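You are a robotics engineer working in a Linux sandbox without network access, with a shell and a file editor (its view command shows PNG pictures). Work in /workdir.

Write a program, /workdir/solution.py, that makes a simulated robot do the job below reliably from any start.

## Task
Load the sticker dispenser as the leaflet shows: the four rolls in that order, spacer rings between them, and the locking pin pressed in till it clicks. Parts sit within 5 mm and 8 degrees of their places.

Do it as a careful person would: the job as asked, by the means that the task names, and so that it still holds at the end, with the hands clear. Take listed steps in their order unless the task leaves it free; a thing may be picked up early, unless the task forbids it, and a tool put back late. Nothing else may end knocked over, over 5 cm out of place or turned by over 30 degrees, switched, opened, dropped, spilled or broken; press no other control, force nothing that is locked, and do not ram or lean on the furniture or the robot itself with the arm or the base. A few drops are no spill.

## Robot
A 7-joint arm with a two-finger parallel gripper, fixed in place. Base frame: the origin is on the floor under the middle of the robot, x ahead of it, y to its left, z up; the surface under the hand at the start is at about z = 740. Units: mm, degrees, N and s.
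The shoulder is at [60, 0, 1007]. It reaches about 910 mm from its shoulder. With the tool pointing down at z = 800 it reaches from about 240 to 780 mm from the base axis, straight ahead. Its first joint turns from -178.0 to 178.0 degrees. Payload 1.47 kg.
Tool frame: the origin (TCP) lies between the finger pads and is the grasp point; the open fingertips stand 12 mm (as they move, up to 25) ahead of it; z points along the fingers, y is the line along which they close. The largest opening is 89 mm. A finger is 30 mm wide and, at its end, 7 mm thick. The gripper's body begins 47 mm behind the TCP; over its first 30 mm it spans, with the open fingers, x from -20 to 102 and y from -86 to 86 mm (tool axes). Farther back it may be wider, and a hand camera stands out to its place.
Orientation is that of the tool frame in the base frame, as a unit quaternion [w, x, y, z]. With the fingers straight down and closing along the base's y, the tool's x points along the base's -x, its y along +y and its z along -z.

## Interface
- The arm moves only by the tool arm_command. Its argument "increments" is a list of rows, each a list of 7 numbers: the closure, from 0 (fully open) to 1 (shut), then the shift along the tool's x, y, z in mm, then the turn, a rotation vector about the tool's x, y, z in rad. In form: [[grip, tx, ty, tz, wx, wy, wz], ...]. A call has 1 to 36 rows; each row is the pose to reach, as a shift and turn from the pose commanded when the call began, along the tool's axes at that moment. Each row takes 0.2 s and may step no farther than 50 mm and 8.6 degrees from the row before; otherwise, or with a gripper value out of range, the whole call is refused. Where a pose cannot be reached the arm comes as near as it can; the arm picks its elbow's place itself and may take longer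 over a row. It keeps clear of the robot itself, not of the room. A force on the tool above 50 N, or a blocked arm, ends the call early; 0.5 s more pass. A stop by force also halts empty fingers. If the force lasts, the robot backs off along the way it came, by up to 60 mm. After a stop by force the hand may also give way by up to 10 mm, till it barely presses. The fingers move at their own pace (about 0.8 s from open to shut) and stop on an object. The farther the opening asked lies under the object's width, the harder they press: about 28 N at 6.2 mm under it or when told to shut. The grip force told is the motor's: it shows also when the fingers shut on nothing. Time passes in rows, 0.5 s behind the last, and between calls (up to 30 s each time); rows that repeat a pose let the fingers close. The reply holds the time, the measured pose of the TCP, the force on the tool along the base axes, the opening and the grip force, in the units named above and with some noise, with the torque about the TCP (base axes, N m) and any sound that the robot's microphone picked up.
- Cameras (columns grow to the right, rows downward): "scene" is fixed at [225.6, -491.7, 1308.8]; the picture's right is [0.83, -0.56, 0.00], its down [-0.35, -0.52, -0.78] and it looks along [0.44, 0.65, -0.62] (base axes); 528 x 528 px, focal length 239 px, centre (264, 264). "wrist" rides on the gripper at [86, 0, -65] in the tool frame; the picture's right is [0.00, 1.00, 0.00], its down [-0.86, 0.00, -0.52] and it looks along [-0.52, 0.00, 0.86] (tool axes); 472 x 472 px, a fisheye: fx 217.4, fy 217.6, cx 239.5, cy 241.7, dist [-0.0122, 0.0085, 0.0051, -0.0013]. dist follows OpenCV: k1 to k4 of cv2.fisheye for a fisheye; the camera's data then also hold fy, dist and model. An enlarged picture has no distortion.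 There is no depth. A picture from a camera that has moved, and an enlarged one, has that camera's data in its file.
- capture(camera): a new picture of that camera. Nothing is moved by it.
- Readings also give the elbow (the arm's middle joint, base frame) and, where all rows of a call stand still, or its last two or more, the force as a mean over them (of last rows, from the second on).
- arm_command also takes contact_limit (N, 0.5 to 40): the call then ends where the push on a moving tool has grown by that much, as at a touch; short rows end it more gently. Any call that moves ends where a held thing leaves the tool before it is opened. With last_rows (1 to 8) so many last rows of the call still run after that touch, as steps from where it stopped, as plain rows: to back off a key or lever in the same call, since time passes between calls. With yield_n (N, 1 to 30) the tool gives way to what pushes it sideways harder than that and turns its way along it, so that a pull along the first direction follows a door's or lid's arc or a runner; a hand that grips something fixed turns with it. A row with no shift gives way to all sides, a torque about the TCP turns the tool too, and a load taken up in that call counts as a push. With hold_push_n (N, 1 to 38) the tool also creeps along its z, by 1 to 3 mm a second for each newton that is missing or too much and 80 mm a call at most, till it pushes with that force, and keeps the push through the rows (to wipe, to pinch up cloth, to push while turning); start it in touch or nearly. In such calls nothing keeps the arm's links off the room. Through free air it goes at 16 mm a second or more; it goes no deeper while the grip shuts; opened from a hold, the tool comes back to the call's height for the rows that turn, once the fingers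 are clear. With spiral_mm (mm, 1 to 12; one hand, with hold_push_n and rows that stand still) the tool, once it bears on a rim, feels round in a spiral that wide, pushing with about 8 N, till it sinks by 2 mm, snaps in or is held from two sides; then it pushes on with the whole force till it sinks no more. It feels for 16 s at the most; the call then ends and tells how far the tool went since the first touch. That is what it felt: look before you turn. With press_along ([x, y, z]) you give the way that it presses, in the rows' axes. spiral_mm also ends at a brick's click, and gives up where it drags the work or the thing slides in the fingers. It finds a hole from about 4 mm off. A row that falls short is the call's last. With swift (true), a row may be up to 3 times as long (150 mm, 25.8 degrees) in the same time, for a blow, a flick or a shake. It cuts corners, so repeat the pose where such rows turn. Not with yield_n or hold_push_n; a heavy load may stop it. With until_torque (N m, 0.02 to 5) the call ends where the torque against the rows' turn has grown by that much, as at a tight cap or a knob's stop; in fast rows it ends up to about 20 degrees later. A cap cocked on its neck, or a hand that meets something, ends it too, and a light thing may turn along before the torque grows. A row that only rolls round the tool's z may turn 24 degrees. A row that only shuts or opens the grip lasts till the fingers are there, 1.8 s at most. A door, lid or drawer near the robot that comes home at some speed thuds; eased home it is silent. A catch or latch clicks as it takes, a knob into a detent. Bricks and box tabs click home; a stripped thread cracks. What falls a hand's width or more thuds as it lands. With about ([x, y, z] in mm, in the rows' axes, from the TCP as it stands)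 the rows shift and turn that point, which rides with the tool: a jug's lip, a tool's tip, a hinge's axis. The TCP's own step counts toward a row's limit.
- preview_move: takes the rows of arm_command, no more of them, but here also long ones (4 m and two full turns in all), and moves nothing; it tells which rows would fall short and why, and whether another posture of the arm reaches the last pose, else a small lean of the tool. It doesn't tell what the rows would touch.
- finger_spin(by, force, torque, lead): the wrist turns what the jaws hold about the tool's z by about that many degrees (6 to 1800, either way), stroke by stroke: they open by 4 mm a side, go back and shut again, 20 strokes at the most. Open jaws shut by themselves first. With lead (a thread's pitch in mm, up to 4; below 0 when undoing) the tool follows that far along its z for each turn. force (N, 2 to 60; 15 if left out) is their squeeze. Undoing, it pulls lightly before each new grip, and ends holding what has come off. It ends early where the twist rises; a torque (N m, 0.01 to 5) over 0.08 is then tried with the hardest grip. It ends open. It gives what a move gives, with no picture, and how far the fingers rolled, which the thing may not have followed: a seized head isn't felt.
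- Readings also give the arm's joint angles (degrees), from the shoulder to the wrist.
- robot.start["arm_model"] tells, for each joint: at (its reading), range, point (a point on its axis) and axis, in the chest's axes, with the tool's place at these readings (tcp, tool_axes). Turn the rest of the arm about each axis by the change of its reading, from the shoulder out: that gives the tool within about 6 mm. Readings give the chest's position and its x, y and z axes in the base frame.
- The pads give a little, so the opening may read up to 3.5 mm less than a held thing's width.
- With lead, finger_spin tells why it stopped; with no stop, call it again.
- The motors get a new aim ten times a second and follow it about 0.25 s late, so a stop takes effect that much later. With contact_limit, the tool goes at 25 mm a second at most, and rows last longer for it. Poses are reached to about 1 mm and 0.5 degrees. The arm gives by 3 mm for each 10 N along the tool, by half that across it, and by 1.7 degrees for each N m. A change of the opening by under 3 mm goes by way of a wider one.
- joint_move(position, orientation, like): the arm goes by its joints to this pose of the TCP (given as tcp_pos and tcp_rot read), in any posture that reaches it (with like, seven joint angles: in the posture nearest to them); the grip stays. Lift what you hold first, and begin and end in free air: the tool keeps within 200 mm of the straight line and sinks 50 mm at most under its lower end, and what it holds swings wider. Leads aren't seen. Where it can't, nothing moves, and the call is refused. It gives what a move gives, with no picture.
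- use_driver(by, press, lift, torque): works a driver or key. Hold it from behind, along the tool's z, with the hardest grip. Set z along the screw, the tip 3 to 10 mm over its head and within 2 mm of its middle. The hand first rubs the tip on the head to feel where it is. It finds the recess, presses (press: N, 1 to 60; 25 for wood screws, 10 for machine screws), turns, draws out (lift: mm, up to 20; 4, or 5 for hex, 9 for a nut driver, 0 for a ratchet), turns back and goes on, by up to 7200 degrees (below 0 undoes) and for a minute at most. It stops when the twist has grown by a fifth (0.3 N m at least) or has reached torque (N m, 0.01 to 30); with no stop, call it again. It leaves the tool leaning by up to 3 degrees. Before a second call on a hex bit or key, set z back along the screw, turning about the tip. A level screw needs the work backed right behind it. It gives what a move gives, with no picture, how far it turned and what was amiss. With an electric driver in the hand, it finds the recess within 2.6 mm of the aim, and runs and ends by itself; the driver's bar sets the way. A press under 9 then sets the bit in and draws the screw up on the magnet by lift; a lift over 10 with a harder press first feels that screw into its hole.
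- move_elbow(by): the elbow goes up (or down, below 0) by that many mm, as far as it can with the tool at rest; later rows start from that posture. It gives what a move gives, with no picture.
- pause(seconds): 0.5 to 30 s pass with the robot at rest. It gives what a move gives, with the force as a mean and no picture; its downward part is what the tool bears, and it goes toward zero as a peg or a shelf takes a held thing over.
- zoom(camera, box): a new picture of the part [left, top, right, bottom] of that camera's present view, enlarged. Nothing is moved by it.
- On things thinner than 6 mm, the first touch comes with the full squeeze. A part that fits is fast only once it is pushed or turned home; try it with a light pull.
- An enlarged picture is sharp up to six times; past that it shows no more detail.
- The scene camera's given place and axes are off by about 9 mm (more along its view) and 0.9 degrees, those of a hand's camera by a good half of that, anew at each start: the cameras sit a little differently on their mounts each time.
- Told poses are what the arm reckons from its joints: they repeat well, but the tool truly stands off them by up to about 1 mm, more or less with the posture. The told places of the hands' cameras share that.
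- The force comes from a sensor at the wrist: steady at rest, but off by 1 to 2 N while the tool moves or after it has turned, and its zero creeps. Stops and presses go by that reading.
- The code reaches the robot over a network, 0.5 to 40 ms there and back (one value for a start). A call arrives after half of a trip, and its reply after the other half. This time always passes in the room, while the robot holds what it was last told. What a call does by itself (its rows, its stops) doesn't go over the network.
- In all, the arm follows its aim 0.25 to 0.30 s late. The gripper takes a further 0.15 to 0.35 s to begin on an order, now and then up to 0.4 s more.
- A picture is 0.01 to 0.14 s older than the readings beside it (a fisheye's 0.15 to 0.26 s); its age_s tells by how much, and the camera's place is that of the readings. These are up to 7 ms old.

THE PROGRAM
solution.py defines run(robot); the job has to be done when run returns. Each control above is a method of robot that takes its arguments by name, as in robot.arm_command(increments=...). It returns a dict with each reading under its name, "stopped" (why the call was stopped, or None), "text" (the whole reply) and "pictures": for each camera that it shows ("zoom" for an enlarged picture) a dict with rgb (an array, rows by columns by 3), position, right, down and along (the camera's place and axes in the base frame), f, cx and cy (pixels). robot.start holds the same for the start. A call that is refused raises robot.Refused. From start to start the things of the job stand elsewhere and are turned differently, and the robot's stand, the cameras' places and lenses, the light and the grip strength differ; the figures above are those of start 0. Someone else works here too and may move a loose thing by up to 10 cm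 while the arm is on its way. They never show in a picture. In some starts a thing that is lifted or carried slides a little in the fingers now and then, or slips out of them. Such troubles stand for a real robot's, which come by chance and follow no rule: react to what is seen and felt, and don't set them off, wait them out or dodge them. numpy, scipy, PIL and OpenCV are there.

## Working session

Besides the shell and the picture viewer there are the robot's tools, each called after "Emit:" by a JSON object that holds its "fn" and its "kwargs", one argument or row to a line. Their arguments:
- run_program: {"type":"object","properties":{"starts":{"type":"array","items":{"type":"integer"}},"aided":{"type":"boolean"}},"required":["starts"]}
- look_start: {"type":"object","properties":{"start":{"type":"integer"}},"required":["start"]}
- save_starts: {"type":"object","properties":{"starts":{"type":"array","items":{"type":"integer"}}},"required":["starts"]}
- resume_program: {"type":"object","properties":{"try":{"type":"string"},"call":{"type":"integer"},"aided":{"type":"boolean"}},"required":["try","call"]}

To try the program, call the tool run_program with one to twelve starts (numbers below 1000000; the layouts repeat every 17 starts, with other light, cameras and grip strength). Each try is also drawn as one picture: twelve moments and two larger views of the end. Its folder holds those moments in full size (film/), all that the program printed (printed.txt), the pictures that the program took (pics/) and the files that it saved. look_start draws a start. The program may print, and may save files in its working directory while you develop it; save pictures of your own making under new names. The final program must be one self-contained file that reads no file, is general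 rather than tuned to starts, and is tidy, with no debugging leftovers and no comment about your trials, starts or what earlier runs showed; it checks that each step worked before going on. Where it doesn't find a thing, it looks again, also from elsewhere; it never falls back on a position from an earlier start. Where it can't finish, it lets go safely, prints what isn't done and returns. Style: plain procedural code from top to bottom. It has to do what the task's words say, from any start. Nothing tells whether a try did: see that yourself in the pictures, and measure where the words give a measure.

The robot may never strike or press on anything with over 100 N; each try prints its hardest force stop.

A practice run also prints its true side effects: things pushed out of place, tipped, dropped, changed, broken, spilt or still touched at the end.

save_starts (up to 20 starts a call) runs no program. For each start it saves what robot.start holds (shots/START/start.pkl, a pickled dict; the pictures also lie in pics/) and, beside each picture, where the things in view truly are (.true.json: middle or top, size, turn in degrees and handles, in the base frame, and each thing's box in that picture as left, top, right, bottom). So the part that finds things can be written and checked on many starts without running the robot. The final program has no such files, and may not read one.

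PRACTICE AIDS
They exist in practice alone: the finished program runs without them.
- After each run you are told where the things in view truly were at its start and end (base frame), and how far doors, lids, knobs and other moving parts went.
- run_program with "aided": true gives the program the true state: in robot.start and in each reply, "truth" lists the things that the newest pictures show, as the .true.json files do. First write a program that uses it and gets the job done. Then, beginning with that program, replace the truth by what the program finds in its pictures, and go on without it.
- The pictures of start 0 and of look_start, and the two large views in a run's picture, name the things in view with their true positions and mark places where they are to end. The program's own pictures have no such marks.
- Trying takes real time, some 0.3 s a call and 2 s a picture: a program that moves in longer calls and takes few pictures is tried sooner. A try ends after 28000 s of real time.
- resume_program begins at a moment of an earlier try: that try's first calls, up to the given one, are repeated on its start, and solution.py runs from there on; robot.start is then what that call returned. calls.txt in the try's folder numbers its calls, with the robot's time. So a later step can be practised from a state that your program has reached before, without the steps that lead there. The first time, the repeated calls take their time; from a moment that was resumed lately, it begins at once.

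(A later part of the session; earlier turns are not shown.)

Emit:
{"fn": "run_program", "kwargs": {
  "starts": [168,169,170,171,172,173,174,175,176,177,178,179]
}}

```text
start 168: the program ran to its end; ended at 616 s after 306 calls; force stops 0; side effects: none; picture: runs/040_start168/film.png
truly, at the start (base frame, mm): sticker dispenser middle [628.0, 51.0, 794.0], turned 18.0 degrees; blue sticker roll middle [609.0, -221.0, 775.0], turned -174.0 degrees; spacer ring middle [612.0, 413.0, 777.0], turned -34.0 degrees; red sticker roll middle [597.0, -101.0, 775.0], turned -174.0 degrees; spacer ring middle [581.0, 368.0, 777.0], turned -34.0 degrees; yellow sticker roll middle [615.0, -280.0, 775.0], turned -174.0 degrees; spacer ring middle [550.0, 322.0, 777.0], turned -34.0 degrees; green sticker roll middle [603.0, -161.0, 775.0], turned -174.0 degrees; locking pin middle [603.0, -362.0, 752.0], turned -145.0 degrees; roll cradle middle [607.0, -211.0, 759.0], turned -84.0 degrees
truly, at the end (base frame, mm): sticker dispenser middle [628.0, 51.0, 794.0], turned 18.0 degrees; blue sticker roll middle [543.0, 22.0, 814.0], turned 108.0 degrees; spacer ring middle [631.0, 52.0, 814.0], turned 108.0 degrees; red sticker roll middle [578.0, 34.0, 814.0], turned 108.0 degrees; spacer ring middle [596.0, 40.0, 814.0], turned 108.0 degrees; yellow sticker roll middle [613.0, 46.0, 814.0], turned 108.0 degrees; spacer ring middle [561.0, 28.0, 814.0], turned 108.0 degrees; green sticker roll middle [648.0, 58.0, 814.0], turned 108.0 degrees; locking pin middle [668.0, 64.0, 831.0], turned -7.0 degrees; leaflet middle [931.0, 138.0, 873.0], turned -101.0 degrees; roll cradle middle [608.0, -211.0, 759.0], turned -84.0 degrees; spacer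 cradle middle [581.0, 368.0, 747.0], turned -124.0 degrees
Done: blue, ring 1, red, ring 2, yellow, ring 3, green and the pin are in place.

start 169: the program ran to its end; ended at 570 s after 291 calls; force stops 0; side effects: none; picture: runs/040_start169/film.png
truly, at the start (base frame, mm): sticker dispenser middle [568.0, -407.0, 794.0], turned -174.0 degrees; blue sticker roll middle [253.0, -546.0, 775.0], turned 146.0 degrees; spacer ring middle [721.0, -134.0, 777.0], turned -62.0 degrees; red sticker roll middle [320.0, -446.0, 775.0], turned 146.0 degrees; spacer ring middle [672.0, -160.0, 777.0], turned -62.0 degrees; yellow sticker roll middle [219.0, -595.0, 775.0], turned 146.0 degrees; spacer ring middle [624.0, -186.0, 777.0], turned -62.0 degrees; green sticker roll middle [286.0, -496.0, 775.0], turned 146.0 degrees; locking pin middle [187.0, -642.0, 782.0], turned -124.0 degrees
truly, at the end (base frame, mm): sticker dispenser middle [568.0, -407.0, 794.0], turned -174.0 degrees; blue sticker roll middle [657.0, -399.0, 814.0], turned -84.0 degrees; spacer ring middle [565.0, -408.0, 814.0], turned 96.0 degrees; red sticker roll middle [620.0, -402.0, 814.0], turned 96.0 degrees; spacer ring middle [602.0, -404.0, 814.0], turned 96.0 degrees; yellow sticker roll middle [584.0, -406.0, 814.0], turned -84.0 degrees; spacer ring middle [639.0, -400.0, 814.0], turned 96.0 degrees; green sticker roll middle [546.0, -409.0, 814.0], turned -84.0 degrees; locking pin middle [526.0, -412.0, 831.0], turned 139.0 degrees; leaflet middle [801.0, -544.0, 873.0], turned -128.0 degrees; spacer cradle middle [672.0, -160.0, 747.0], turned -152.0 degrees; roll cradle middle [259.0, -538.0, 759.0], turned -124.0 degrees
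Done: blue, ring 1, red, ring 2, yellow, ring 3, green and the pin are in place.

start 170: the program ran to its end; ended at 602 s after 300 calls; force stops 0; side effects: none; picture: runs/040_start170/film.png
truly, at the start (base frame, mm): sticker dispenser middle [555.0, 69.0, 794.0], turned -112.0 degrees; blue sticker roll middle [442.0, -248.0, 775.0], turned -180.0 degrees; spacer ring middle [559.0, 404.0, 777.0], turned 27.0 degrees; red sticker roll middle [441.0, -128.0, 775.0], turned -180.0 degrees; spacer ring middle [584.0, 355.0, 777.0], turned 27.0 degrees; yellow sticker roll middle [443.0, -308.0, 775.0], turned -180.0 degrees; spacer ring middle [609.0, 306.0, 777.0], turned 27.0 degrees; green sticker roll middle [442.0, -188.0, 775.0], turned -180.0 degrees; locking pin middle [443.0, -365.0, 782.0], turned -90.0 degrees
truly, at the end (base frame, mm): sticker dispenser middle [555.0, 69.0, 794.0], turned -112.0 degrees; blue sticker roll middle [589.0, 152.0, 814.0], turned 158.0 degrees; spacer ring middle [554.0, 66.0, 814.0], turned 158.0 degrees; red sticker roll middle [575.0, 118.0, 814.0], turned -22.0 degrees; spacer ring middle [568.0, 101.0, 814.0], turned -22.0 degrees; yellow sticker roll middle [561.0, 84.0, 814.0], turned 158.0 degrees; spacer ring middle [582.0, 135.0, 814.0], turned 158.0 degrees; green sticker roll middle [547.0, 49.0, 814.0], turned 158.0 degrees; locking pin middle [540.0, 30.0, 831.0], turned -103.0 degrees; leaflet middle [843.0, 135.0, 873.0], turned -82.0 degrees; roll cradle middle [442.0, -238.0, 759.0], turned -90.0 degrees; spacer cradle middle [582.0, 354.0, 747.0], turned -63.0 degrees
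Done: blue, ring 1, red, ring 2, yellow, ring 3, green and the pin are in place.

start 171: the program ran to its end; ended at 595 s after 292 calls; force stops 0; side effects: none; picture: runs/040_start171/film.png
truly, at the start (base frame, mm): sticker dispenser middle [502.0, -436.0, 794.0], turned -146.0 degrees; blue sticker roll middle [153.0, -535.0, 775.0], turned 144.0 degrees; spacer ring middle [522.0, -185.0, 777.0], turned -59.0 degrees; red sticker roll middle [224.0, -438.0, 775.0], turned 144.0 degrees; spacer ring middle [475.0, -213.0, 777.0], turned -59.0 degrees; yellow sticker roll middle [118.0, -583.0, 775.0], turned 144.0 degrees; spacer ring middle [427.0, -241.0, 777.0], turned -59.0 degrees; green sticker roll middle [189.0, -486.0, 775.0], turned 144.0 degrees; locking pin middle [80.0, -602.0, 758.0], turned -77.0 degrees; spacer cradle middle [475.0, -213.0, 747.0], turned -149.0 degrees; roll cradle middle [159.0, -526.0, 759.0], turned -126.0 degrees
truly, at the end (base frame, mm): sticker dispenser middle [502.0, -436.0, 794.0], turned -146.0 degrees; blue sticker roll middle [576.0, -386.0, 814.0], turned -56.0 degrees; spacer ring middle [499.0, -438.0, 814.0], turned -56.0 degrees; red sticker roll middle [545.0, -407.0, 814.0], turned -56.0 degrees; spacer ring middle [530.0, -417.0, 814.0], turned 124.0 degrees; yellow sticker roll middle [515.0, -428.0, 814.0], turned -56.0 degrees; spacer ring middle [560.0, -396.0, 814.0], turned -56.0 degrees; green sticker roll middle [484.0, -449.0, 814.0], turned -58.0 degrees; locking pin middle [467.0, -460.0, 831.0], turned 125.0 degrees; leaflet middle [696.0, -599.0, 873.0], turned -152.0 degrees; spacer cradle middle [475.0, -213.0, 747.0], turned -149.0 degrees; roll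 cradle middle [160.0, -527.0, 759.0], turned -126.0 degrees
Done: blue, ring 1, red, ring 2, yellow, ring 3, green and the pin are in place.

start 172: the program ran to its end; ended at 658 s after 343 calls; force stops 0; side effects: none; picture: runs/040_start172/film.png
truly, at the start (base frame, mm): sticker dispenser middle [521.0, 153.0, 794.0], turned 175.0 degrees; blue sticker roll middle [525.0, -197.0, 775.0], turned -162.0 degrees; spacer ring middle [416.0, 393.0, 777.0], turned 1.0 degrees; red sticker roll middle [487.0, -83.0, 775.0], turned -162.0 degrees; spacer ring middle [417.0, 338.0, 777.0], turned 1.0 degrees; yellow sticker roll middle [544.0, -254.0, 775.0], turned -162.0 degrees; spacer ring middle [418.0, 283.0, 777.0], turned 1.0 degrees; green sticker roll middle [506.0, -140.0, 775.0], turned -162.0 degrees; locking pin middle [561.0, -308.0, 782.0], turned -72.0 degrees; spacer cradle middle [417.0, 338.0, 747.0], turned -89.0 degrees
truly, at the end (base frame, mm): sticker dispenser middle [521.0, 153.0, 794.0], turned 175.0 degrees; blue sticker roll middle [610.0, 145.0, 814.0], turned 85.0 degrees; spacer ring middle [518.0, 153.0, 814.0], turned 85.0 degrees; red sticker roll middle [573.0, 148.0, 814.0], turned -95.0 degrees; spacer ring middle [555.0, 150.0, 814.0], turned 85.0 degrees; yellow sticker roll middle [536.0, 152.0, 814.0], turned -95.0 degrees; spacer ring middle [591.0, 147.0, 814.0], turned -95.0 degrees; green sticker roll middle [499.0, 155.0, 814.0], turned 86.0 degrees; locking pin middle [479.0, 157.0, 831.0], turned 158.0 degrees; spacer cradle middle [414.0, 338.0, 747.0], turned -89.0 degrees; leaflet middle [862.0, 155.0, 873.0], turned -94.0 degrees; roll cradle middle [521.0, -187.0, 759.0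], turned -72.0 degrees
Trying again: the part 'ring 1' has slipped out of the fingers
Done: blue, ring 1, red, ring 2, yellow, ring 3, green and the pin are in place.

start 173: the program ran to its end; ended at 580 s after 302 calls; force stops 0; side effects: none; picture: runs/040_start173/film.png
truly, at the start (base frame, mm): sticker dispenser middle [566.0, -8.0, 794.0], turned -23.0 degrees; blue sticker roll middle [574.0, -297.0, 775.0], turned 177.0 degrees; spacer ring middle [687.0, 342.0, 777.0], turned -40.0 degrees; red sticker roll middle [581.0, -177.0, 775.0], turned 177.0 degrees; spacer ring middle [652.0, 300.0, 777.0], turned -40.0 degrees; yellow sticker roll middle [571.0, -357.0, 775.0], turned 177.0 degrees; spacer ring middle [617.0, 258.0, 777.0], turned -40.0 degrees; green sticker roll middle [578.0, -237.0, 775.0], turned 177.0 degrees; locking pin middle [551.0, -438.0, 771.0], turned -35.0 degrees
truly, at the end (base frame, mm): sticker dispenser middle [566.0, -8.0, 794.0], turned -23.0 degrees; blue sticker roll middle [484.0, 26.0, 814.0], turned -113.0 degrees; spacer ring middle [569.0, -9.0, 814.0], turned -112.0 degrees; red sticker roll middle [518.0, 12.0, 814.0], turned 67.0 degrees; spacer ring middle [535.0, 5.0, 814.0], turned -113.0 degrees; yellow sticker roll middle [552.0, -2.0, 814.0], turned -113.0 degrees; spacer ring middle [501.0, 19.0, 814.0], turned -113.0 degrees; green sticker roll middle [586.0, -17.0, 814.0], turned 67.0 degrees; locking pin middle [605.0, -24.0, 831.0], turned -4.0 degrees; leaflet middle [852.0, 86.0, 873.0], turned -89.0 degrees; roll cradle middle [575.0, -287.0, 759.0], turned -93.0 degrees; spacer cradle middle [652.0, 300.0, 747.0], turned -130.0 degrees
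Done: blue, ring 1, red, ring 2, yellow, ring 3, green and the pin are in place.

start 174: the program ran to its end; ended at 566 s after 281 calls; force stops 0; side effects: none; picture: runs/040_start174/film.png
truly, at the start (base frame, mm): sticker dispenser middle [563.0, 184.0, 794.0], turned 164.0 degrees; blue sticker roll middle [632.0, -198.0, 775.0], turned -173.0 degrees; spacer ring middle [571.0, 451.0, 777.0], turned -3.0 degrees; red sticker roll middle [617.0, -79.0, 775.0], turned -173.0 degrees; spacer ring middle [568.0, 396.0, 777.0], turned -3.0 degrees; yellow sticker roll middle [640.0, -258.0, 775.0], turned -173.0 degrees; spacer ring middle [565.0, 341.0, 777.0], turned -3.0 degrees; green sticker roll middle [625.0, -139.0, 775.0], turned -173.0 degrees; locking pin middle [646.0, -314.0, 782.0], turned -83.0 degrees; spacer cradle middle [568.0, 396.0, 747.0], turned -93.0 degrees
truly, at the end (base frame, mm): sticker dispenser middle [563.0, 184.0, 794.0], turned 164.0 degrees; blue sticker roll middle [649.0, 159.0, 814.0], turned 74.0 degrees; spacer ring middle [560.0, 185.0, 814.0], turned -106.0 degrees; red sticker roll middle [614.0, 169.0, 814.0], turned -106.0 degrees; spacer ring middle [596.0, 174.0, 814.0], turned -106.0 degrees; yellow sticker roll middle [578.0, 180.0, 814.0], turned -106.0 degrees; spacer ring middle [632.0, 164.0, 814.0], turned 74.0 degrees; green sticker roll middle [542.0, 190.0, 814.0], turned -108.0 degrees; locking pin middle [523.0, 195.0, 831.0], turned 123.0 degrees; spacer cradle middle [568.0, 396.0, 747.0], turned -93.0 degrees; leaflet middle [862.0, 118.0, 873.0], turned -79.0 degrees
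Done: blue, ring 1, red, ring 2, yellow, ring 3, green and the pin are in place.

start 175: the program ran to its end; ended at 572 s after 293 calls; force stops 0; side effects: none; picture: runs/040_start175/film.png
truly, at the start (base frame, mm): sticker dispenser middle [632.0, -341.0, 794.0], turned -140.0 degrees; blue sticker roll middle [337.0, -567.0, 775.0], turned 154.0 degrees; spacer ring middle [693.0, -102.0, 777.0], turned -46.0 degrees; red sticker roll middle [389.0, -459.0, 775.0], turned 154.0 degrees; spacer ring middle [654.0, -140.0, 777.0], turned -46.0 degrees; yellow sticker roll middle [311.0, -621.0, 775.0], turned 154.0 degrees; spacer ring middle [615.0, -179.0, 777.0], turned -46.0 degrees; green sticker roll middle [363.0, -513.0, 775.0], turned 154.0 degrees; locking pin middle [286.0, -673.0, 782.0], turned -116.0 degrees; roll cradle middle [341.0, -558.0, 759.0], turned -116.0 degrees
truly, at the end (base frame, mm): sticker dispenser middle [632.0, -341.0, 794.0], turned -140.0 degrees; blue sticker roll middle [700.0, -283.0, 814.0], turned 130.0 degrees; spacer ring middle [629.0, -343.0, 814.0], turned 130.0 degrees; red sticker roll middle [672.0, -307.0, 814.0], turned 130.0 degrees; spacer ring middle [658.0, -319.0, 814.0], turned 130.0 degrees; yellow sticker roll middle [644.0, -331.0, 814.0], turned 130.0 degrees; spacer ring middle [686.0, -295.0, 814.0], turned 130.0 degrees; green sticker roll middle [615.0, -355.0, 814.0], turned 130.0 degrees; locking pin middle [600.0, -368.0, 831.0], turned 145.0 degrees; leaflet middle [749.0, -587.0, 873.0], turned -133.0 degrees; spacer cradle middle [655.0, -141.0, 747.0], turned -136.0 degrees; roll cradle middle [341.0, -558.0, 759.0], turned -116.0 degrees
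Done: blue, ring 1, red, ring 2, yellow, ring 3, green and the pin are in place.

start 176: the program ran to its end; ended at 622 s after 301 calls; force stops 0; side effects: none; picture: runs/040_start176/film.png
truly, at the start (base frame, mm): sticker dispenser middle [629.0, -216.0, 794.0], turned -151.0 degrees; blue sticker roll middle [391.0, -490.0, 775.0], turned 156.0 degrees; spacer ring middle [784.0, 68.0, 777.0], turned -40.0 degrees; red sticker roll middle [440.0, -380.0, 775.0], turned 156.0 degrees; spacer ring middle [748.0, 25.0, 777.0], turned -40.0 degrees; yellow sticker roll middle [367.0, -545.0, 775.0], turned 156.0 degrees; spacer ring middle [713.0, -17.0, 777.0], turned -40.0 degrees; green sticker roll middle [416.0, -435.0, 775.0], turned 156.0 degrees; locking pin middle [344.0, -597.0, 782.0], turned -114.0 degrees; spacer cradle middle [748.0, 25.0, 747.0], turned -130.0 degrees
truly, at the end (base frame, mm): sticker dispenser middle [629.0, -216.0, 794.0], turned -151.0 degrees; blue sticker roll middle [708.0, -173.0, 814.0], turned 119.0 degrees; spacer ring middle [659.0, -199.0, 814.0], turned -61.0 degrees; red sticker roll middle [675.0, -191.0, 814.0], turned 119.0 degrees; spacer ring middle [692.0, -182.0, 814.0], turned 119.0 degrees; yellow sticker roll middle [643.0, -208.0, 814.0], turned -62.0 degrees; spacer ring middle [626.0, -217.0, 814.0], turned -61.0 degrees; green sticker roll middle [610.0, -226.0, 814.0], turned 119.0 degrees; locking pin middle [592.0, -236.0, 831.0], turned -145.0 degrees; leaflet middle [826.0, -445.0, 873.0], turned -145.0 degrees; spacer cradle middle [749.0, 25.0, 747.0], turned -130.0 degrees; roll cradle middle [395.0, -481.0, 759.0], turned -114.0 degrees
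Done: blue, ring 1, red, ring 2, yellow, ring 3, green and the pin are in place.

start 177: the program ran to its end; ended at 578 s after 281 calls; force stops 0; side effects: none; picture: runs/040_start177/film.png
truly, at the start (base frame, mm): sticker dispenser middle [647.0, 129.0, 794.0], turned -111.0 degrees; blue sticker roll middle [538.0, -185.0, 775.0], turned -162.0 degrees; spacer ring middle [631.0, 455.0, 777.0], turned -28.0 degrees; red sticker roll middle [500.0, -71.0, 775.0], turned -162.0 degrees; spacer ring middle [605.0, 407.0, 777.0], turned -28.0 degrees; yellow sticker roll middle [557.0, -242.0, 775.0], turned -162.0 degrees; spacer ring middle [579.0, 358.0, 777.0], turned -28.0 degrees; green sticker roll middle [519.0, -128.0, 775.0], turned -162.0 degrees; roll cradle middle [535.0, -176.0, 759.0], turned -72.0 degrees
truly, at the end (base frame, mm): sticker dispenser middle [647.0, 129.0, 794.0], turned -111.0 degrees; blue sticker roll middle [679.0, 213.0, 814.0], turned -21.0 degrees; spacer ring middle [646.0, 127.0, 814.0], turned -21.0 degrees; red sticker roll middle [666.0, 179.0, 814.0], turned 159.0 degrees; spacer ring middle [659.0, 161.0, 814.0], turned 159.0 degrees; yellow sticker roll middle [653.0, 144.0, 814.0], turned 159.0 degrees; spacer ring middle [672.0, 196.0, 814.0], turned 159.0 degrees; green sticker roll middle [639.0, 109.0, 814.0], turned 159.0 degrees; locking pin middle [632.0, 90.0, 831.0], turned 169.0 degrees; leaflet middle [921.0, 208.0, 873.0], turned -97.0 degrees; roll cradle middle [537.0, -175.0, 759.0], turned -72.0 degrees; spacer cradle middle [606.0, 406.0, 747.0], turned -118.0 degrees
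Done: blue, ring 1, red, ring 2, yellow, ring 3, green and the pin are in place.

start 178: the program ran to its end; ended at 524 s after 278 calls; force stops 0; side effects: none; picture: runs/040_start178/film.png
truly, at the start (base frame, mm): sticker dispenser middle [678.0, 204.0, 794.0], turned 27.0 degrees; blue sticker roll middle [747.0, -103.0, 775.0], turned 169.0 degrees; spacer ring middle [624.0, 480.0, 777.0], turned -26.0 degrees; red sticker roll middle [770.0, 15.0, 775.0], turned 169.0 degrees; spacer ring middle [600.0, 430.0, 777.0], turned -26.0 degrees; yellow sticker roll middle [736.0, -162.0, 775.0], turned 169.0 degrees; spacer ring middle [576.0, 381.0, 777.0], turned -26.0 degrees; green sticker roll middle [759.0, -44.0, 775.0], turned 169.0 degrees; locking pin middle [724.0, -218.0, 782.0], turned -101.0 degrees
truly, at the end (base frame, mm): sticker dispenser middle [678.0, 203.0, 794.0], turned 27.0 degrees; blue sticker roll middle [598.0, 163.0, 814.0], turned 117.0 degrees; spacer ring middle [681.0, 205.0, 814.0], turned -72.0 degrees; red sticker roll middle [631.0, 180.0, 814.0], turned 117.0 degrees; spacer ring middle [648.0, 188.0, 814.0], turned -63.0 degrees; yellow sticker roll middle [665.0, 197.0, 814.0], turned 118.0 degrees; spacer ring middle [615.0, 171.0, 814.0], turned 117.0 degrees; green sticker roll middle [699.0, 214.0, 814.0], turned 118.0 degrees; locking pin middle [715.0, 222.0, 831.0], turned -32.0 degrees; leaflet middle [970.0, 126.0, 873.0], turned -101.0 degrees; spacer cradle middle [599.0, 431.0, 747.0], turned -116.0 degrees; roll cradle middle [749.0, -93.0, 759.0], turned -101.0 degrees
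Done: blue, ring 1, red, ring 2, yellow, ring 3, green and the pin are in place.

start 179: the program ran to its end; ended at 730 s after 346 calls; force stops 0; side effects: none; picture: runs/040_start179/film.png
truly, at the start (base frame, mm): sticker dispenser middle [464.0, -415.0, 794.0], turned -20.0 degrees; blue sticker roll middle [174.0, -681.0, 775.0], turned 128.0 degrees; spacer ring middle [680.0, -266.0, 777.0], turned -46.0 degrees; red sticker roll middle [268.0, -607.0, 775.0], turned 128.0 degrees; spacer ring middle [640.0, -304.0, 777.0], turned -46.0 degrees; yellow sticker roll middle [127.0, -719.0, 775.0], turned 128.0 degrees; spacer ring middle [600.0, -342.0, 777.0], turned -46.0 degrees; green sticker roll middle [221.0, -644.0, 775.0], turned 128.0 degrees; locking pin middle [71.0, -778.0, 771.0], turned -109.0 degrees; spacer cradle middle [640.0, -304.0, 747.0], turned -136.0 degrees
truly, at the end (base frame, mm): sticker dispenser middle [464.0, -415.0, 794.0], turned -21.0 degrees; blue sticker roll middle [380.0, -383.0, 814.0], turned 70.0 degrees; spacer ring middle [466.0, -416.0, 814.0], turned -110.0 degrees; red sticker roll middle [414.0, -396.0, 814.0], turned -110.0 degrees; spacer ring middle [432.0, -403.0, 814.0], turned 70.0 degrees; yellow sticker roll middle [449.0, -409.0, 814.0], turned 70.0 degrees; spacer ring middle [397.0, -390.0, 814.0], turned 69.0 degrees; green sticker roll middle [484.0, -422.0, 814.0], turned -111.0 degrees; locking pin middle [503.0, -429.0, 831.0], turned -75.0 degrees; spacer cradle middle [641.0, -304.0, 747.0], turned -136.0 degrees; leaflet middle [650.0, -654.0, 873.0], turned -122.0 degrees
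Trying again: the part 'ring 2' has slipped out of the fingers
Trying again: the part 'ring 3' has slipped out of the fingers
Done: blue, ring 1, red, ring 2, yellow, ring 3, green and the pin are in place.
```

```bash
cd /workdir && cat dev/meas.py && cmp solution.py dev/solution_040.py && echo same && python dev/meas.py <<'E'
168 628 51 18 543 22 108 631 52 108 578 34 108 596 40 108 613 46 108 561 28 108 648 58 108 668 64
169 568 -407 -174 657 -399 -84 565 -408 96 620 -402 96 602 -404 96 584 -406 -84 639 -400 96 546 -409 -84 526 -412
170 555 69 -112 589 152 158 554 66 158 575 118 -22 568 101 -22 561 84 158 582 135 158 547 49 158 540 30
171 502 -436 -146 576 -386 -56 499 -438 -56 545 -407 -56 530 -417 124 515 -428 -56 560 -396 -56 484 -449 -58 467 -460
172 521 153 175 610 145 85 518 153 85 573 148 -95 555 150 85 536 152 -95 591 147 -95 499 155 86 479 157
173 566 -8 -23 484 26 -113 569 -9 -112 518 12 67 535 5 -113 552 -2 -113 501 19 -113 586 -17 67 605 -24
174 563 184 164 649 159 74 560 185 -106 614 169 -106 596 174 -106 578 180 -106 632 164 74 542 190 -108 523 195
175 632 -341 -140 700 -283 130 629 -343 130 672 -307 130 658 -319 130 644 -331 130 686 -295 130 615 -355 130 600 -368
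176 629 -216 -151 708 -173 119 659 -199 -61 675 -191 119 692 -182 119 643 -208 -62 626 -217 -61 610 -226 119 592 -236
177 647 129 -111 679 213 -21 646 127 -21 666 179 159 659 161 159 653 144 159 672 196 159 639 109 159 632 90
178 678 203 27 598 163 117 681 205 -72 631 180 117 648 188 -63 665 197 118 615 171 117 699 214 118 715 222
179 464 -415 -21 380 -383 70 466 -416 -110 414 -396 -110 432 -403 70 449 -409 70 397 -390 69 484 -422 -111 503 -429
E
ls runs/040_start178 runs/040_start178/film runs/040_start178/pics | head -80
```

```text
import sys,numpy as np
# per line: start | dispenser x y yaw | blue, ring, red, ring, yellow, ring, green as x y yaw | pin x y   (all discs z 814, pin z 831 checked by eye)
W=np.array([25,12,25,12,25,12,25.]); want=-102+np.cumsum(W)-W/2
for l in sys.stdin:
    if not l.strip(): continue
    v=[float(t) for t in l.split()]; s,d,P,pin=v[0],v[1:4],np.reshape(v[4:25],(7,3)),np.array(v[25:27])
    a=np.radians(d[2]); R=np.array([[np.cos(a),np.sin(a)],[-np.sin(a),np.cos(a)]])
    q=(P[:,:2]-d[:2])@R.T; q[1::2]=q[1::2][np.argsort(q[1::2,0])]; p=R@(pin-d[:2])
    ang=abs((P[:,2]-d[2])%180-90).max()
    print(int(s),'worst off place %.1f mm'%np.hypot(q[:,0]-want,q[:,1]).max(),'worst turn %.0f deg'%ang,'pin off hole %.1f'%np.hypot(p[0]-42,p[1]))
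same
168 worst off place 1.3 mm worst turn 0 deg pin off hole 0.1
169 worst off place 1.4 mm worst turn 0 deg pin off hole 0.7
170 worst off place 0.7 mm worst turn 0 deg pin off hole 0.7
171 worst off place 1.0 mm worst turn 2 deg pin off hole 0.5
172 worst off place 0.8 mm worst turn 1 deg pin off hole 0.4
173 worst off place 1.0 mm worst turn 1 deg pin off hole 0.5
174 worst off place 0.9 mm worst turn 2 deg pin off hole 0.7
175 worst off place 0.7 mm worst turn 0 deg pin off hole 0.2
176 worst off place 1.0 mm worst turn 1 deg pin off hole 0.4
177 worst off place 1.0 mm worst turn 0 deg pin off hole 0.2
178 worst off place 2.2 mm worst turn 9 deg pin off hole 0.4
179 worst off place 1.0 mm worst turn 1 deg pin off hole 1.1
runs/040_start178:
calls.txt
film
film.png
pics
printed.txt
solution.py

runs/040_start178/film:
00_0s.png
01_35s.png
02_53s.png
03_93s.png
04_119s.png
05_151s.png
06_185s.png
07_237s.png
08_285s.png
09_362s.png
10_426s.png
11_524s.png

runs/040_start178/pics:
000_scene.json
000_scene.png
000_wrist.json
000_wrist.png
003_wrist.json
003_wrist.png
006_wrist.json
006_wrist.png
008_wrist.json
008_wrist.png
013_wrist.json
013_wrist.png
018_wrist.json
018_wrist.png
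022_zoom.json
022_zoom.png
025_zoom.json
025_zoom.png
027_zoom.json
027_zoom.png
030_zoom.json
030_zoom.png
032_zoom.json
032_zoom.png
035_wrist.json
035_wrist.png
036_zoom.json
036_zoom.png
039_zoom.json
039_zoom.png
042_zoom.json
042_zoom.png
047_zoom.json
047_zoom.png
055_zoom.json
055_zoom.png
056_zoom.json
056_zoom.png
059_zoom.json
059_zoom.png
060_zoom.json
060_zoom.png
073_zoom.json
073_zoom.png
075_zoom.json
075_zoom.png
078_zoom.json
078_zoom.png
082_zoom.json
082_zoom.png
089_zoom.json
089_zoom.png
090_zoom.json
090_zoom.png
094_zoom.json
094_zoom.png
095_zoom.json
```

View /workdir/runs/040_start178/film.png

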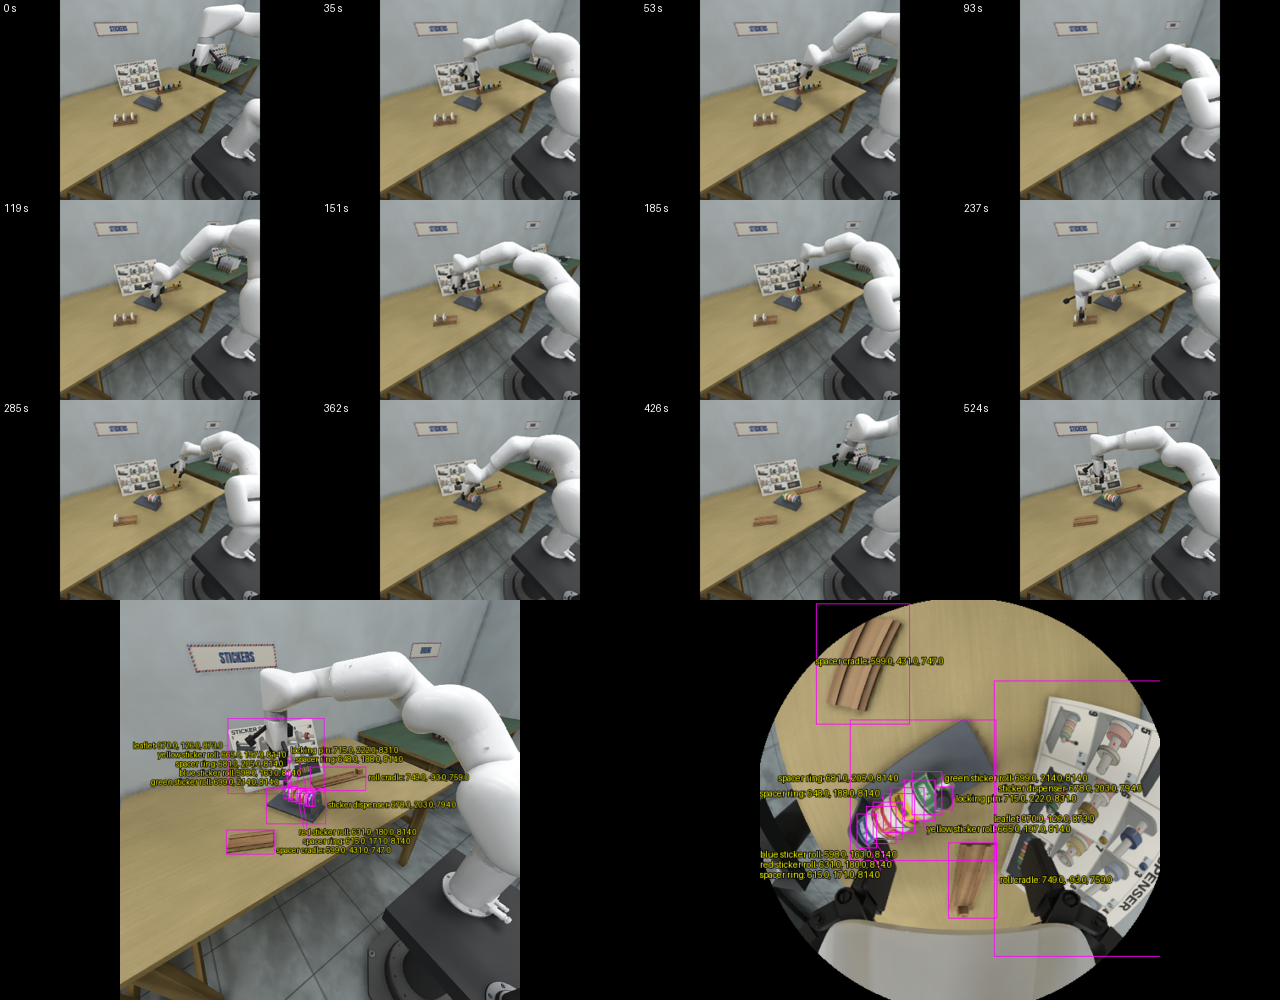

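```bash
cd /workdir && ls runs/040_start178/pics | grep png | tail -14; tail -40 runs/040_start178/calls.txt | cut -c1-220
```

```text
266_wrist.png
268_wrist.png
271_wrist.png
273_wrist.png
277_wrist.png
280_zoom.png
282_zoom.png
284_zoom.png
288_zoom.png
295_zoom.png
296_zoom.png
299_zoom.png
300_zoom.png
307_zoom.png
239 431.7 s arm_command
240 432.8 s move_elbow
241 434.0 s arm_command
242 434.0 s capture
243 457.5 s arm_command
244 457.5 s zoom
245 462.1 s arm_command
246 462.1 s zoom
247 466.7 s arm_command
248 466.7 s zoom
249 475.1 s arm_command
250 476.5 s arm_command
251 477.6 s arm_command
252 477.6 s zoom
253 478.9 s arm_command
254 481.7 s arm_command
255 483.0 s arm_command
256 485.8 s arm_command
257 490.6 s arm_command
258 490.6 s zoom
259 490.7 s zoom
260 492.3 s arm_command
261 494.0 s arm_command
262 494.0 s zoom
263 494.2 s zoom
264 495.6 s arm_command
265 498.5 s arm_command
266 500.1 s arm_command
267 502.0 s arm_command
268 503.8 s arm_command
269 505.5 s arm_command
270 505.5 s zoom
271 508.5 s arm_command
272 510.4 s arm_command
273 511.8 s arm_command
274 517.5 s arm_command
275 519.3 s arm_command
276 520.6 s arm_command
277 522.4 s arm_command
278 523.7 s arm_command
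```

```bash
cd /workdir && sed -n 800,1180p solution.py
```

```text
        if distance(pose, place) < shape["size"] + shape_of(name)["size"]:
            least = gap(shape, pose, shape_of(name), place, least)
    return least


def clearance(pose, opening, places=None, held=None):
    """The room for the hand, with what it holds."""
    movers = [(hand_shape(round(opening)), pose)] + ([(shape_of(held[0]), pose @ held[1])] if held else [])
    return min(room_for(shape, at, world["places"] if places is None else places) for shape, at in movers)


def lifted(pose, height=TRAVEL_HEIGHT):
    return shifted(pose, Z * max(world["table"] + height - pose[2, 3], 0))


def way_out(pose, backward=True):
    """Poses that lead from the work up to travelling height, at first straight back or upward between the pads."""
    direction = -pose[:3, 2] if backward else unit(Z - pose[:3, 1] * pose[2, 1])
    way = [shifted(pose, length * direction) for length in (0, 12, 30, 60)]
    return way + [lifted(way[-1])]


def follow(way, step=20):
    rest([pose for a, b in zip([arm["aim"]] + way, way) for pose in line(a, b, step)])


def ease_in(goal, direction, near):
    """Push the held part straight on to the goal, giving way sideways where it binds.

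    A head-on stop at the outset ends it, or a firm one within the distance near of the goal. Gives how far the hand stays short.
    """
    free, stuck = arm["force"], 0
    length = left = (goal - arm["tool"])[:3, 3] @ direction
    marks = [length]
    while marks[-1] > 0:
        marks.append(max(0, marks[-1] - (1 if marks[-1] < 6 else 2 if marks[-1] > length - 24 or marks[-1] < 11 else 5)))
    for _ in range(25):
        ahead = [mark for mark in marks if mark < (goal - arm["aim"])[:3, 3] @ direction - 0.3] or [0]
        stopped = send([shifted(goal, -mark * direction) for mark in ahead], contact_limit=3.5)
        if stopped:
            send([shifted(arm["aim"], direction)] * 3)
        before, left, push = left, (goal - arm["tool"])[:3, 3] @ direction, arm["force"] - free
        against, stuck = -push @ direction, stuck + 1 if left > before - 0.5 else 0
        sideways = push + against * direction
        missed = left > length - 7 and against > 2 and np.linalg.norm(sideways) < 0.4 * against
        if not stopped or missed or stuck > 2 or left < near and against > 3:
            break
        goal = shifted(goal, np.clip(0.2 * sideways, -0.7, 0.7))
    return left


def polar(pose):
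    """A pose as azimuth, radius and height about the first joint, the tool's spin, and its lean."""
    out = pose[:3, 3] - SHOULDER
    local = turn(-Z * bearing(out)) @ pose[:3, :3]
    lean, roll = turn_onto(-Z, local[:, 2]), posture(pose)[2]
    spin = wrap(bearing(lean.T @ local[:, 0]) + roll) - roll
    return np.array([bearing(out), np.hypot(out[0], out[1]), pose[2, 3], spin, *turn_of(lean)])


def from_polar(azimuth, radius, height, spin, *lean):
    """Without spin and lean the fingers point down, with the camera on the side away from the robot."""
    rotation = turn(Z * azimuth) @ turn(lean) @ turn(Z * spin) @ turn(X * 180)
    return frame(rotation, SHOULDER * [1, 1, 0] + radius * heading(azimuth) + height * Z)


def swing(goal, radii, height):
    """Poses that lead up to a height, in or out to the first radius, round to the second, and on to the goal."""
    up, over = lifted(arm["aim"], height), lifted(goal, height)
    first, last = polar(up), polar(over)
    first[1], last[1] = radii
    dense = [from_polar(*(first + (last - first) * s)) for s in np.linspace(0, 1, 120)]
    way = line(arm["aim"], up, 30)
    for pose, following in zip(dense, dense[1:] + [over]):
        if distance(way[-1], following) > 30 or angle_apart(way[-1], following) > 8:
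            way += line(way[-1], pose, 30)
    return way + line(way[-1], over, 30) + (line(over, goal, 30) if distance(over, goal) > 0 else [])


def risk_of(first, last, radii):
    """The risk to a disc along a swing between two polar poses; turning the hand takes its time too."""
    corners = np.array([first[:2], (first[0], radii[0]), (last[0], radii[1]), last[:2]])
    azimuth, radius = np.linspace(corners[:-1], corners[1:], 25).T
    places = SHOULDER[:2] + radius[..., None] * np.stack([np.cos(np.radians(azimuth)), np.sin(np.radians(azimuth))], -1)
    lengths = np.linalg.norm(np.diff(places, axis=1), axis=-1).sum(1)
    lengths[1] = max(lengths[1], 3.75 * abs(last[0] + last[3] - first[0] - first[3]))
    return lengths @ sample(world["risk"], (places - GRID[0, 0, :2]) / GRID_STEP).mean(1)


def plan_travel(goal):
    """The plainest swing to the goal that is in reach and keeps clear of things, or failing that the best.

    A disc is carried low, over bare table and away from its rim, as far as that can be done.
    """
    first, last, rated = polar(arm["aim"]), polar(goal), []
    arcs = sorted(range(380, 740, 35), key=lambda radius: abs(2 * radius - first[1] - last[1]))
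    heights = [TRAVEL_HEIGHT, TRAVEL_HEIGHT + 35]
    choices = list(product(heights, [(first[1], last[1]), *zip(arcs, arcs)]))
    if arm["held"] and arm["held"][0] != "pin":
        detours = product([CARRY_HEIGHT] + heights, product([first[1], *arcs], [last[1], *arcs]))
        choices = sorted(detours, key=lambda choice: (choice[0] - 40) * risk_of(first, last, choice[1]))[:60] + choices
    for height, radii in choices:
        way = swing(goal, radii, height)
        gaps = [clearance(pose, arm["opening"], held=arm["held"]) for pose in [arm["aim"]] + way]
        beyond = sum(not reachable(pose, 0) for pose in way[:-1])
        rated.append((min(gaps) - min(20, gaps[0], gaps[-1]) - 3 * beyond, way))
        if rated[-1][0] > -1:
            break
    return max(rated, key=lambda entry: entry[0])[1]


def survey_pose(azimuth, attempt=0):
    return from_polar(azimuth, 460 + 50 * (attempt % 2), world["table"] + 320, 0, 0, -22, 0)


def unfold(pose):
    """Go to a pose by the joints, so that the elbow is up and the wrist untwisted."""
    x, y, z, w = Rotation.from_matrix(pose[:3, :3]).as_quat().tolist()
    try:
        note(arm["robot"].joint_move(position=pose[:3, 3].tolist(), orientation=[w, x, y, z],
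                                     like=[float(polar(pose)[0]), -15, 0, 110, 0, 45, 0]))
    except arm["robot"].Refused:
        return
    arm["aim"] = pose if apart(pose, arm["tool"]) < 2 else arm["tool"]


def travel(goal):
    """Swing to the goal, and keep the elbow up; if it has gone far round, unfold the arm first, high over the table."""
    if abs(arm["joints"][2]) > 75:
        high = survey_pose(polar(arm["aim"])[0])
        send(plan_travel(high))
        if arm["tool"][2, 3] > high[2, 3] - 40:
            unfold(high)
    rest(plan_travel(goal))
    if abs(arm["joints"][2]) > 30:
        note(arm["robot"].move_elbow(by=200))
        rest([arm["aim"]])


def look_from(eye, spin=0, pitch=0):
    """Bring the camera to the eye's place, or as near to it as reach and room allow."""
    azimuth, radius = bearing(eye - SHOULDER), np.linalg.norm((eye - SHOULDER)[:2])
    for inward, tilt in product(range(0, 400, 20), sorted((0, 12, 24, 36), key=lambda tilt: abs(tilt - pitch))):
        pose = from_polar(azimuth, max(radius, 380) - inward, eye[2], spin, 0, 0, 0) @ frame(turn(Y * tilt))
        pose = shifted(pose, -pose[:3, :3] @ world["mount"][:3, 3])
        pose[2, 3] = max(pose[2, 3], world["table"] + TRAVEL_HEIGHT)
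        if reachable(pose) and clearance(pose, arm["opening"], held=arm["held"]) > 15:
            return travel(pose)
    raise Trouble("there is no place to look from")


def look_at(point, spin, pitch=0, away=250):
    """Bring the point into the middle of the picture."""
    look_from(point + away * turn(Z * (bearing(point - SHOULDER) + spin)) @ turn(Y * (31 - pitch)) @ Z, spin, pitch)


def snapshot():
    return make_view(arm["robot"].capture(camera="wrist")["pictures"]["wrist"], arm["opening"])


def close_up(point, radius):
    """An enlarged picture of what lies within the radius round the point."""
    lens = world["lens"] | {"tool": arm["tool"]}
    limits = np.array(lens["image"].shape[1::-1])
    half = np.clip(lens["f"] * np.arctan(radius * pixels_per_mm(lens, point) / lens["f"]), 40, limits.min() / 2 - 1)
    middle = np.clip(project(lens, point), half, limits - half)
    corners = [int(value) for value in (*(middle - half), *(middle + half))]
    return make_view(arm["robot"].zoom(camera="wrist", box=corners)["pictures"]["zoom"], arm["opening"])


# ---------------------------------------------------------------- getting to know the table

def begin(robot):
    arm.clear()
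    world.clear()
    arm.update(robot=robot, grip=0.0, held=None)
    note(robot.start)
    picture = robot.start["pictures"]["wrist"]
    mount = inverse(arm["tool"]) @ camera_pose(picture)
    world.update({"told mount": mount, "mount": mount, "table": 740.0, "places": {}, "loaded": {}, "failed grips": [],
                  "at the rod": None, "dispenser in doubt": False})
    world["lens"] = make_view(picture, arm["opening"])


def survey(attempt=0):
    """Pictures of the whole table; each further attempt looks from other places."""
    azimuths = np.arange(-80, 50, 30) + (0, 15, -15)[attempt % 3]
    views = []
    for azimuth in azimuths[::1 if polar(arm["aim"])[0] < azimuths.mean() else -1]:
        travel(survey_pose(azimuth, attempt))
        views.append(snapshot())
    if "table colour" not in world:
        learn_table_colour(np.vstack([view["image"] for view in views]))
    map_table(views)
    return views


def set_dispenser(pose):
    """Note where the dispenser stands; what is on its rod goes with it."""
    world["places"]["dispenser"] = pose
    for name, x in world["loaded"].items():
        world["places"][name] = on_rod(x)


def on_rod(x):
    return world["places"]["dispenser"] @ frame(place=(x, 0, ROD_HEIGHT))


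def fingertip_error(views):
    """How much farther ahead the fingertips are seen than they should be."""
    fits = [refine(SHAPES["fingertips"], view["tool"], [view | {"hand": []}], (8, 6, 4, 3, 2, 1.5, 1), (5, 5, 5, 0, 0, 0))
            for view in views]
    return np.median([(inverse(view["tool"]) @ fit)[2, 3] for view, fit in zip(views, fits)])


def fit_mount(pose, views):
    """Fit the camera's place on the hand along with the dispenser; the table's height is that at which the fingertips fit too."""
    height = world["table"]
    for _ in range(3):
        pose = refine(SHAPES["dispenser"], shifted(pose, Z * (height - pose[2, 3])), views,
                      (25, 18, 12, 8, 5, 3, 2, 1.5, 1, 1), (10, 10, 0.3, 0, 0, 3), calibrate=True)
        error = fingertip_error(views)
        if abs(error) < 0.4:
            break
        height = pose[2, 3] + 1.2 * error
    return pose


def calibrate():
    """Look at the dispenser from several sides to learn how the camera really sits, and how high the table is."""
    pose, views, told = world["places"]["dispenser"], [], world["mount"]
    middle = pose[:3, 3] + 40 * Z
    for spin, pitch in (100, 0), (0, 0), (0, 36), (-70, 24), (-100, 0):
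        look_at(middle, spin, pitch, 260)
        views.append(close_up(middle, 155))
    pose = fit_mount(pose, views)
    shares = [support(SHAPES["dispenser"], pose, [view]) for view in views]
    if sorted(shares)[1] < 0.5:
        world["mount"] = told
        raise Trouble("the looks at the dispenser do not agree")
    world["table"] = pose[2, 3]
    set_dispenser(pose)


def read_leaflet(views):
    """The parts in the order in which they go on the rod."""
    for side in 0, -90, 90:
        leaflet = world["places"]["leaflet"]
        panel = apply(leaflet, 126 * X + 47 * SHEET_UP)
        look_from(panel + leaflet[:3, :3] @ [side, -150, 250], 0, 36)
        views = views + [snapshot()]
        leaflet = refine(SHAPES["leaflet"], leaflet, nearest_views(views, panel, 3), (12, 8, 5, 3, 2),
                         (10, 10, 3, 0, 0, 3), solids_of("dispenser"))
        world["places"]["leaflet"] = leaflet
        order, clearness = read_order(leaflet, close_up(panel, 90))
        if clearness > 0.5:
            return [order[0], "ring 1", order[1], "ring 2", order[2], "ring 3", order[3]]
    raise Trouble("the leaflet cannot be read")


def get_bearings():
    """Find the leaflet, the dispenser and the parts; give the parts' order."""
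    for attempt in range(4):
        try:
            world["places"].clear()
            views = survey(attempt)
            for name, search in ("leaflet", search_leaflet), ("dispenser", search_dispenser):
                share, pose = search(views)
                if share < 0.3:
                    raise Trouble(f"the {name} is not in sight")
                world["places"][name] = pose
            calibrate()
            order = read_leaflet(views)
            place_discs(order, views, [])
            return order
        except Trouble as trouble:
            print("Looking again:", trouble)
    raise Trouble("the dispenser and its leaflet were not found")


def place_discs(names, views, ruled_out):
    """Note the likeliest places of the discs that are not yet on the rod; of the rings, the nearest to it goes first."""
    for kind in {kind_of(name) for name in names if name not in world["loaded"]}:
        wanted = [name for name in names if kind_of(name) == kind and name not in world["loaded"]]
        found = [pose for score, pose in search_discs(kind, views)
                 if score > 0.2 and all(kind != other or distance(pose, wrong) > 15 for other, wrong in ruled_out)]
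        found = sorted(found[:len(wanted)], key=lambda pose: distance(pose, on_rod(ROD_TIP)))
        world["places"] = others_than(*wanted) | dict(zip(wanted, found))


def held_solids():
    return placed(shape_of(arm["held"][0])["faces"], arm["tool"] @ arm["held"][1]) if arm["held"] else []


def check_dispenser(views):
    """Refit the dispenser where it was last seen; tell whether the newest view still shows it about there."""
    shape, pose = SHAPES["dispenser"], world["places"]["dispenser"]
    others = solids_of("leaflet", *world["loaded"]) + held_solids()
    guesses = [pose, sweep(shape, [pose], [8 * pose[:3, 0], 5 * pose[:3, 1]], 1.5, views, others)[0][1]]
    fit = best_fit(shape, guesses, views, (4, 3, 2, 1.5, 1), (4, 4, 0, 0, 0, 2), others, enough=0.2)[1]
    share = support(shape, fit, views[-1:], others, 0.02)
    if share > 0.5:
        set_dispenser(fit)
        world["dispenser in doubt"] = False
    return share > 0.5


def look_round(point):
    """Wide pictures of what stands round a point, from two sides."""
    views = []
    for spin in (-50, 50)[::1 if polar(arm["aim"])[3] < 0 else -1]:
        look_at(point, spin, 12, 260)
        views.append(snapshot())
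        views[-1]["hand"] += held_solids()
    return views


def find_dispenser():
    """Search for a dispenser that has been moved: round its last place and, if the hand is empty, over the whole table."""
    world["dispenser in doubt"] = True
    move(lifted(arm["aim"]))
    for attempt in range(1 if arm["held"] else 4):
        share, pose = search_dispenser(survey(attempt) if attempt else look_round(on_rod(0)[:3, 3] - 35 * Z))
        if share > 0.3:
            set_dispenser(shifted(pose, Z * (world["table"] - pose[2, 3])))
            look_at(pose[:3, 3] + 40 * Z, 0, 24, 260)
            if check_dispenser([close_up(pose[:3, 3] + 40 * Z, 155)]):
                return
    raise Trouble("the dispenser is not where it was")


def settled(kind, pose):
    """A disc that lies nearly flat on the table or the plate lies quite flat on it."""
    for ground in world["table"], world["table"] + PLATE[2]:
        sunk = ground + SHAPES[kind]["half"] - pose[2, 3]
        if abs(pose[2, 0]) > 0.995 and abs(sunk) < 2.5:
            return along(np.sign(pose[2, 0]) * Z, pose[:3, 3] + sunk * Z)
    return along(pose[:3, 0], pose[:3, 3])


def look_at_disc(name):
    """Look at both faces of a disc where it was last seen, and in doubt from more sides; give its pose if it is there."""
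    kind, pose, others = kind_of(name), world["places"][name], solids_of(*others_than(name))
    views, axis = [], heading(bearing(pose[:, 0]))
    for attempt in range(3):
        middle = pose[:3, 3]
        for side in sorted((-axis, axis), key=lambda side: side @ (pose - arm["aim"])[:3, 3]):
            look_from(middle + 215 * Z + 105 * side, np.clip(wrap(bearing(side) - bearing(middle - SHOULDER)), -60, 60))
            views.append(close_up(middle, 65))
        share, pose = fit_disc(kind, middle, 20, views, others)
        if share < 0.65:
            leaning = fit_disc(kind, middle, 20, views, others, (15, 30, 45, 60, 75))
            share, pose = leaning if leaning[0] > share + 0.05 else (share, pose)
        score = rate(SHAPES[kind], pose, np.zeros((1, 3)), views, 3, others)[0]
        if share < 0.25 or score < 0.25:
            return None
        faces_seen = abs(pose[:3, 0] @ axis) > 0.8 or abs(pose[2, 0]) > 0.5 or kind == "ring" or attempt
        if share > 0.6 - 0.07 * attempt and np.linalg.norm(pose[:3, 3] - middle) < 20 and faces_seen:
            pose = settled(kind, pose)
            return pose if kind == "ring" else turn_core_forward(pose, views, others)
        axis = turn(Z * 90 / (attempt + 1)) @ axis
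    return None


def find_disc(name, order):
    """Look where the disc was last seen, and failing that over the whole table."""
    ruled_out = []
    for attempt in range(6):
        if name in world["places"]:
            pose = look_at_disc(name)
            if pose is not None:
                world["places"][name] = pose
                return
            ruled_out.append((kind_of(name), world["places"].pop(name)))
        views = survey(attempt)
        place_discs(order, views, ruled_out)
        place_cradles(views)
    raise Lost(f"the part '{name}' is not to be found")


def look_at_pin(place, span):
```

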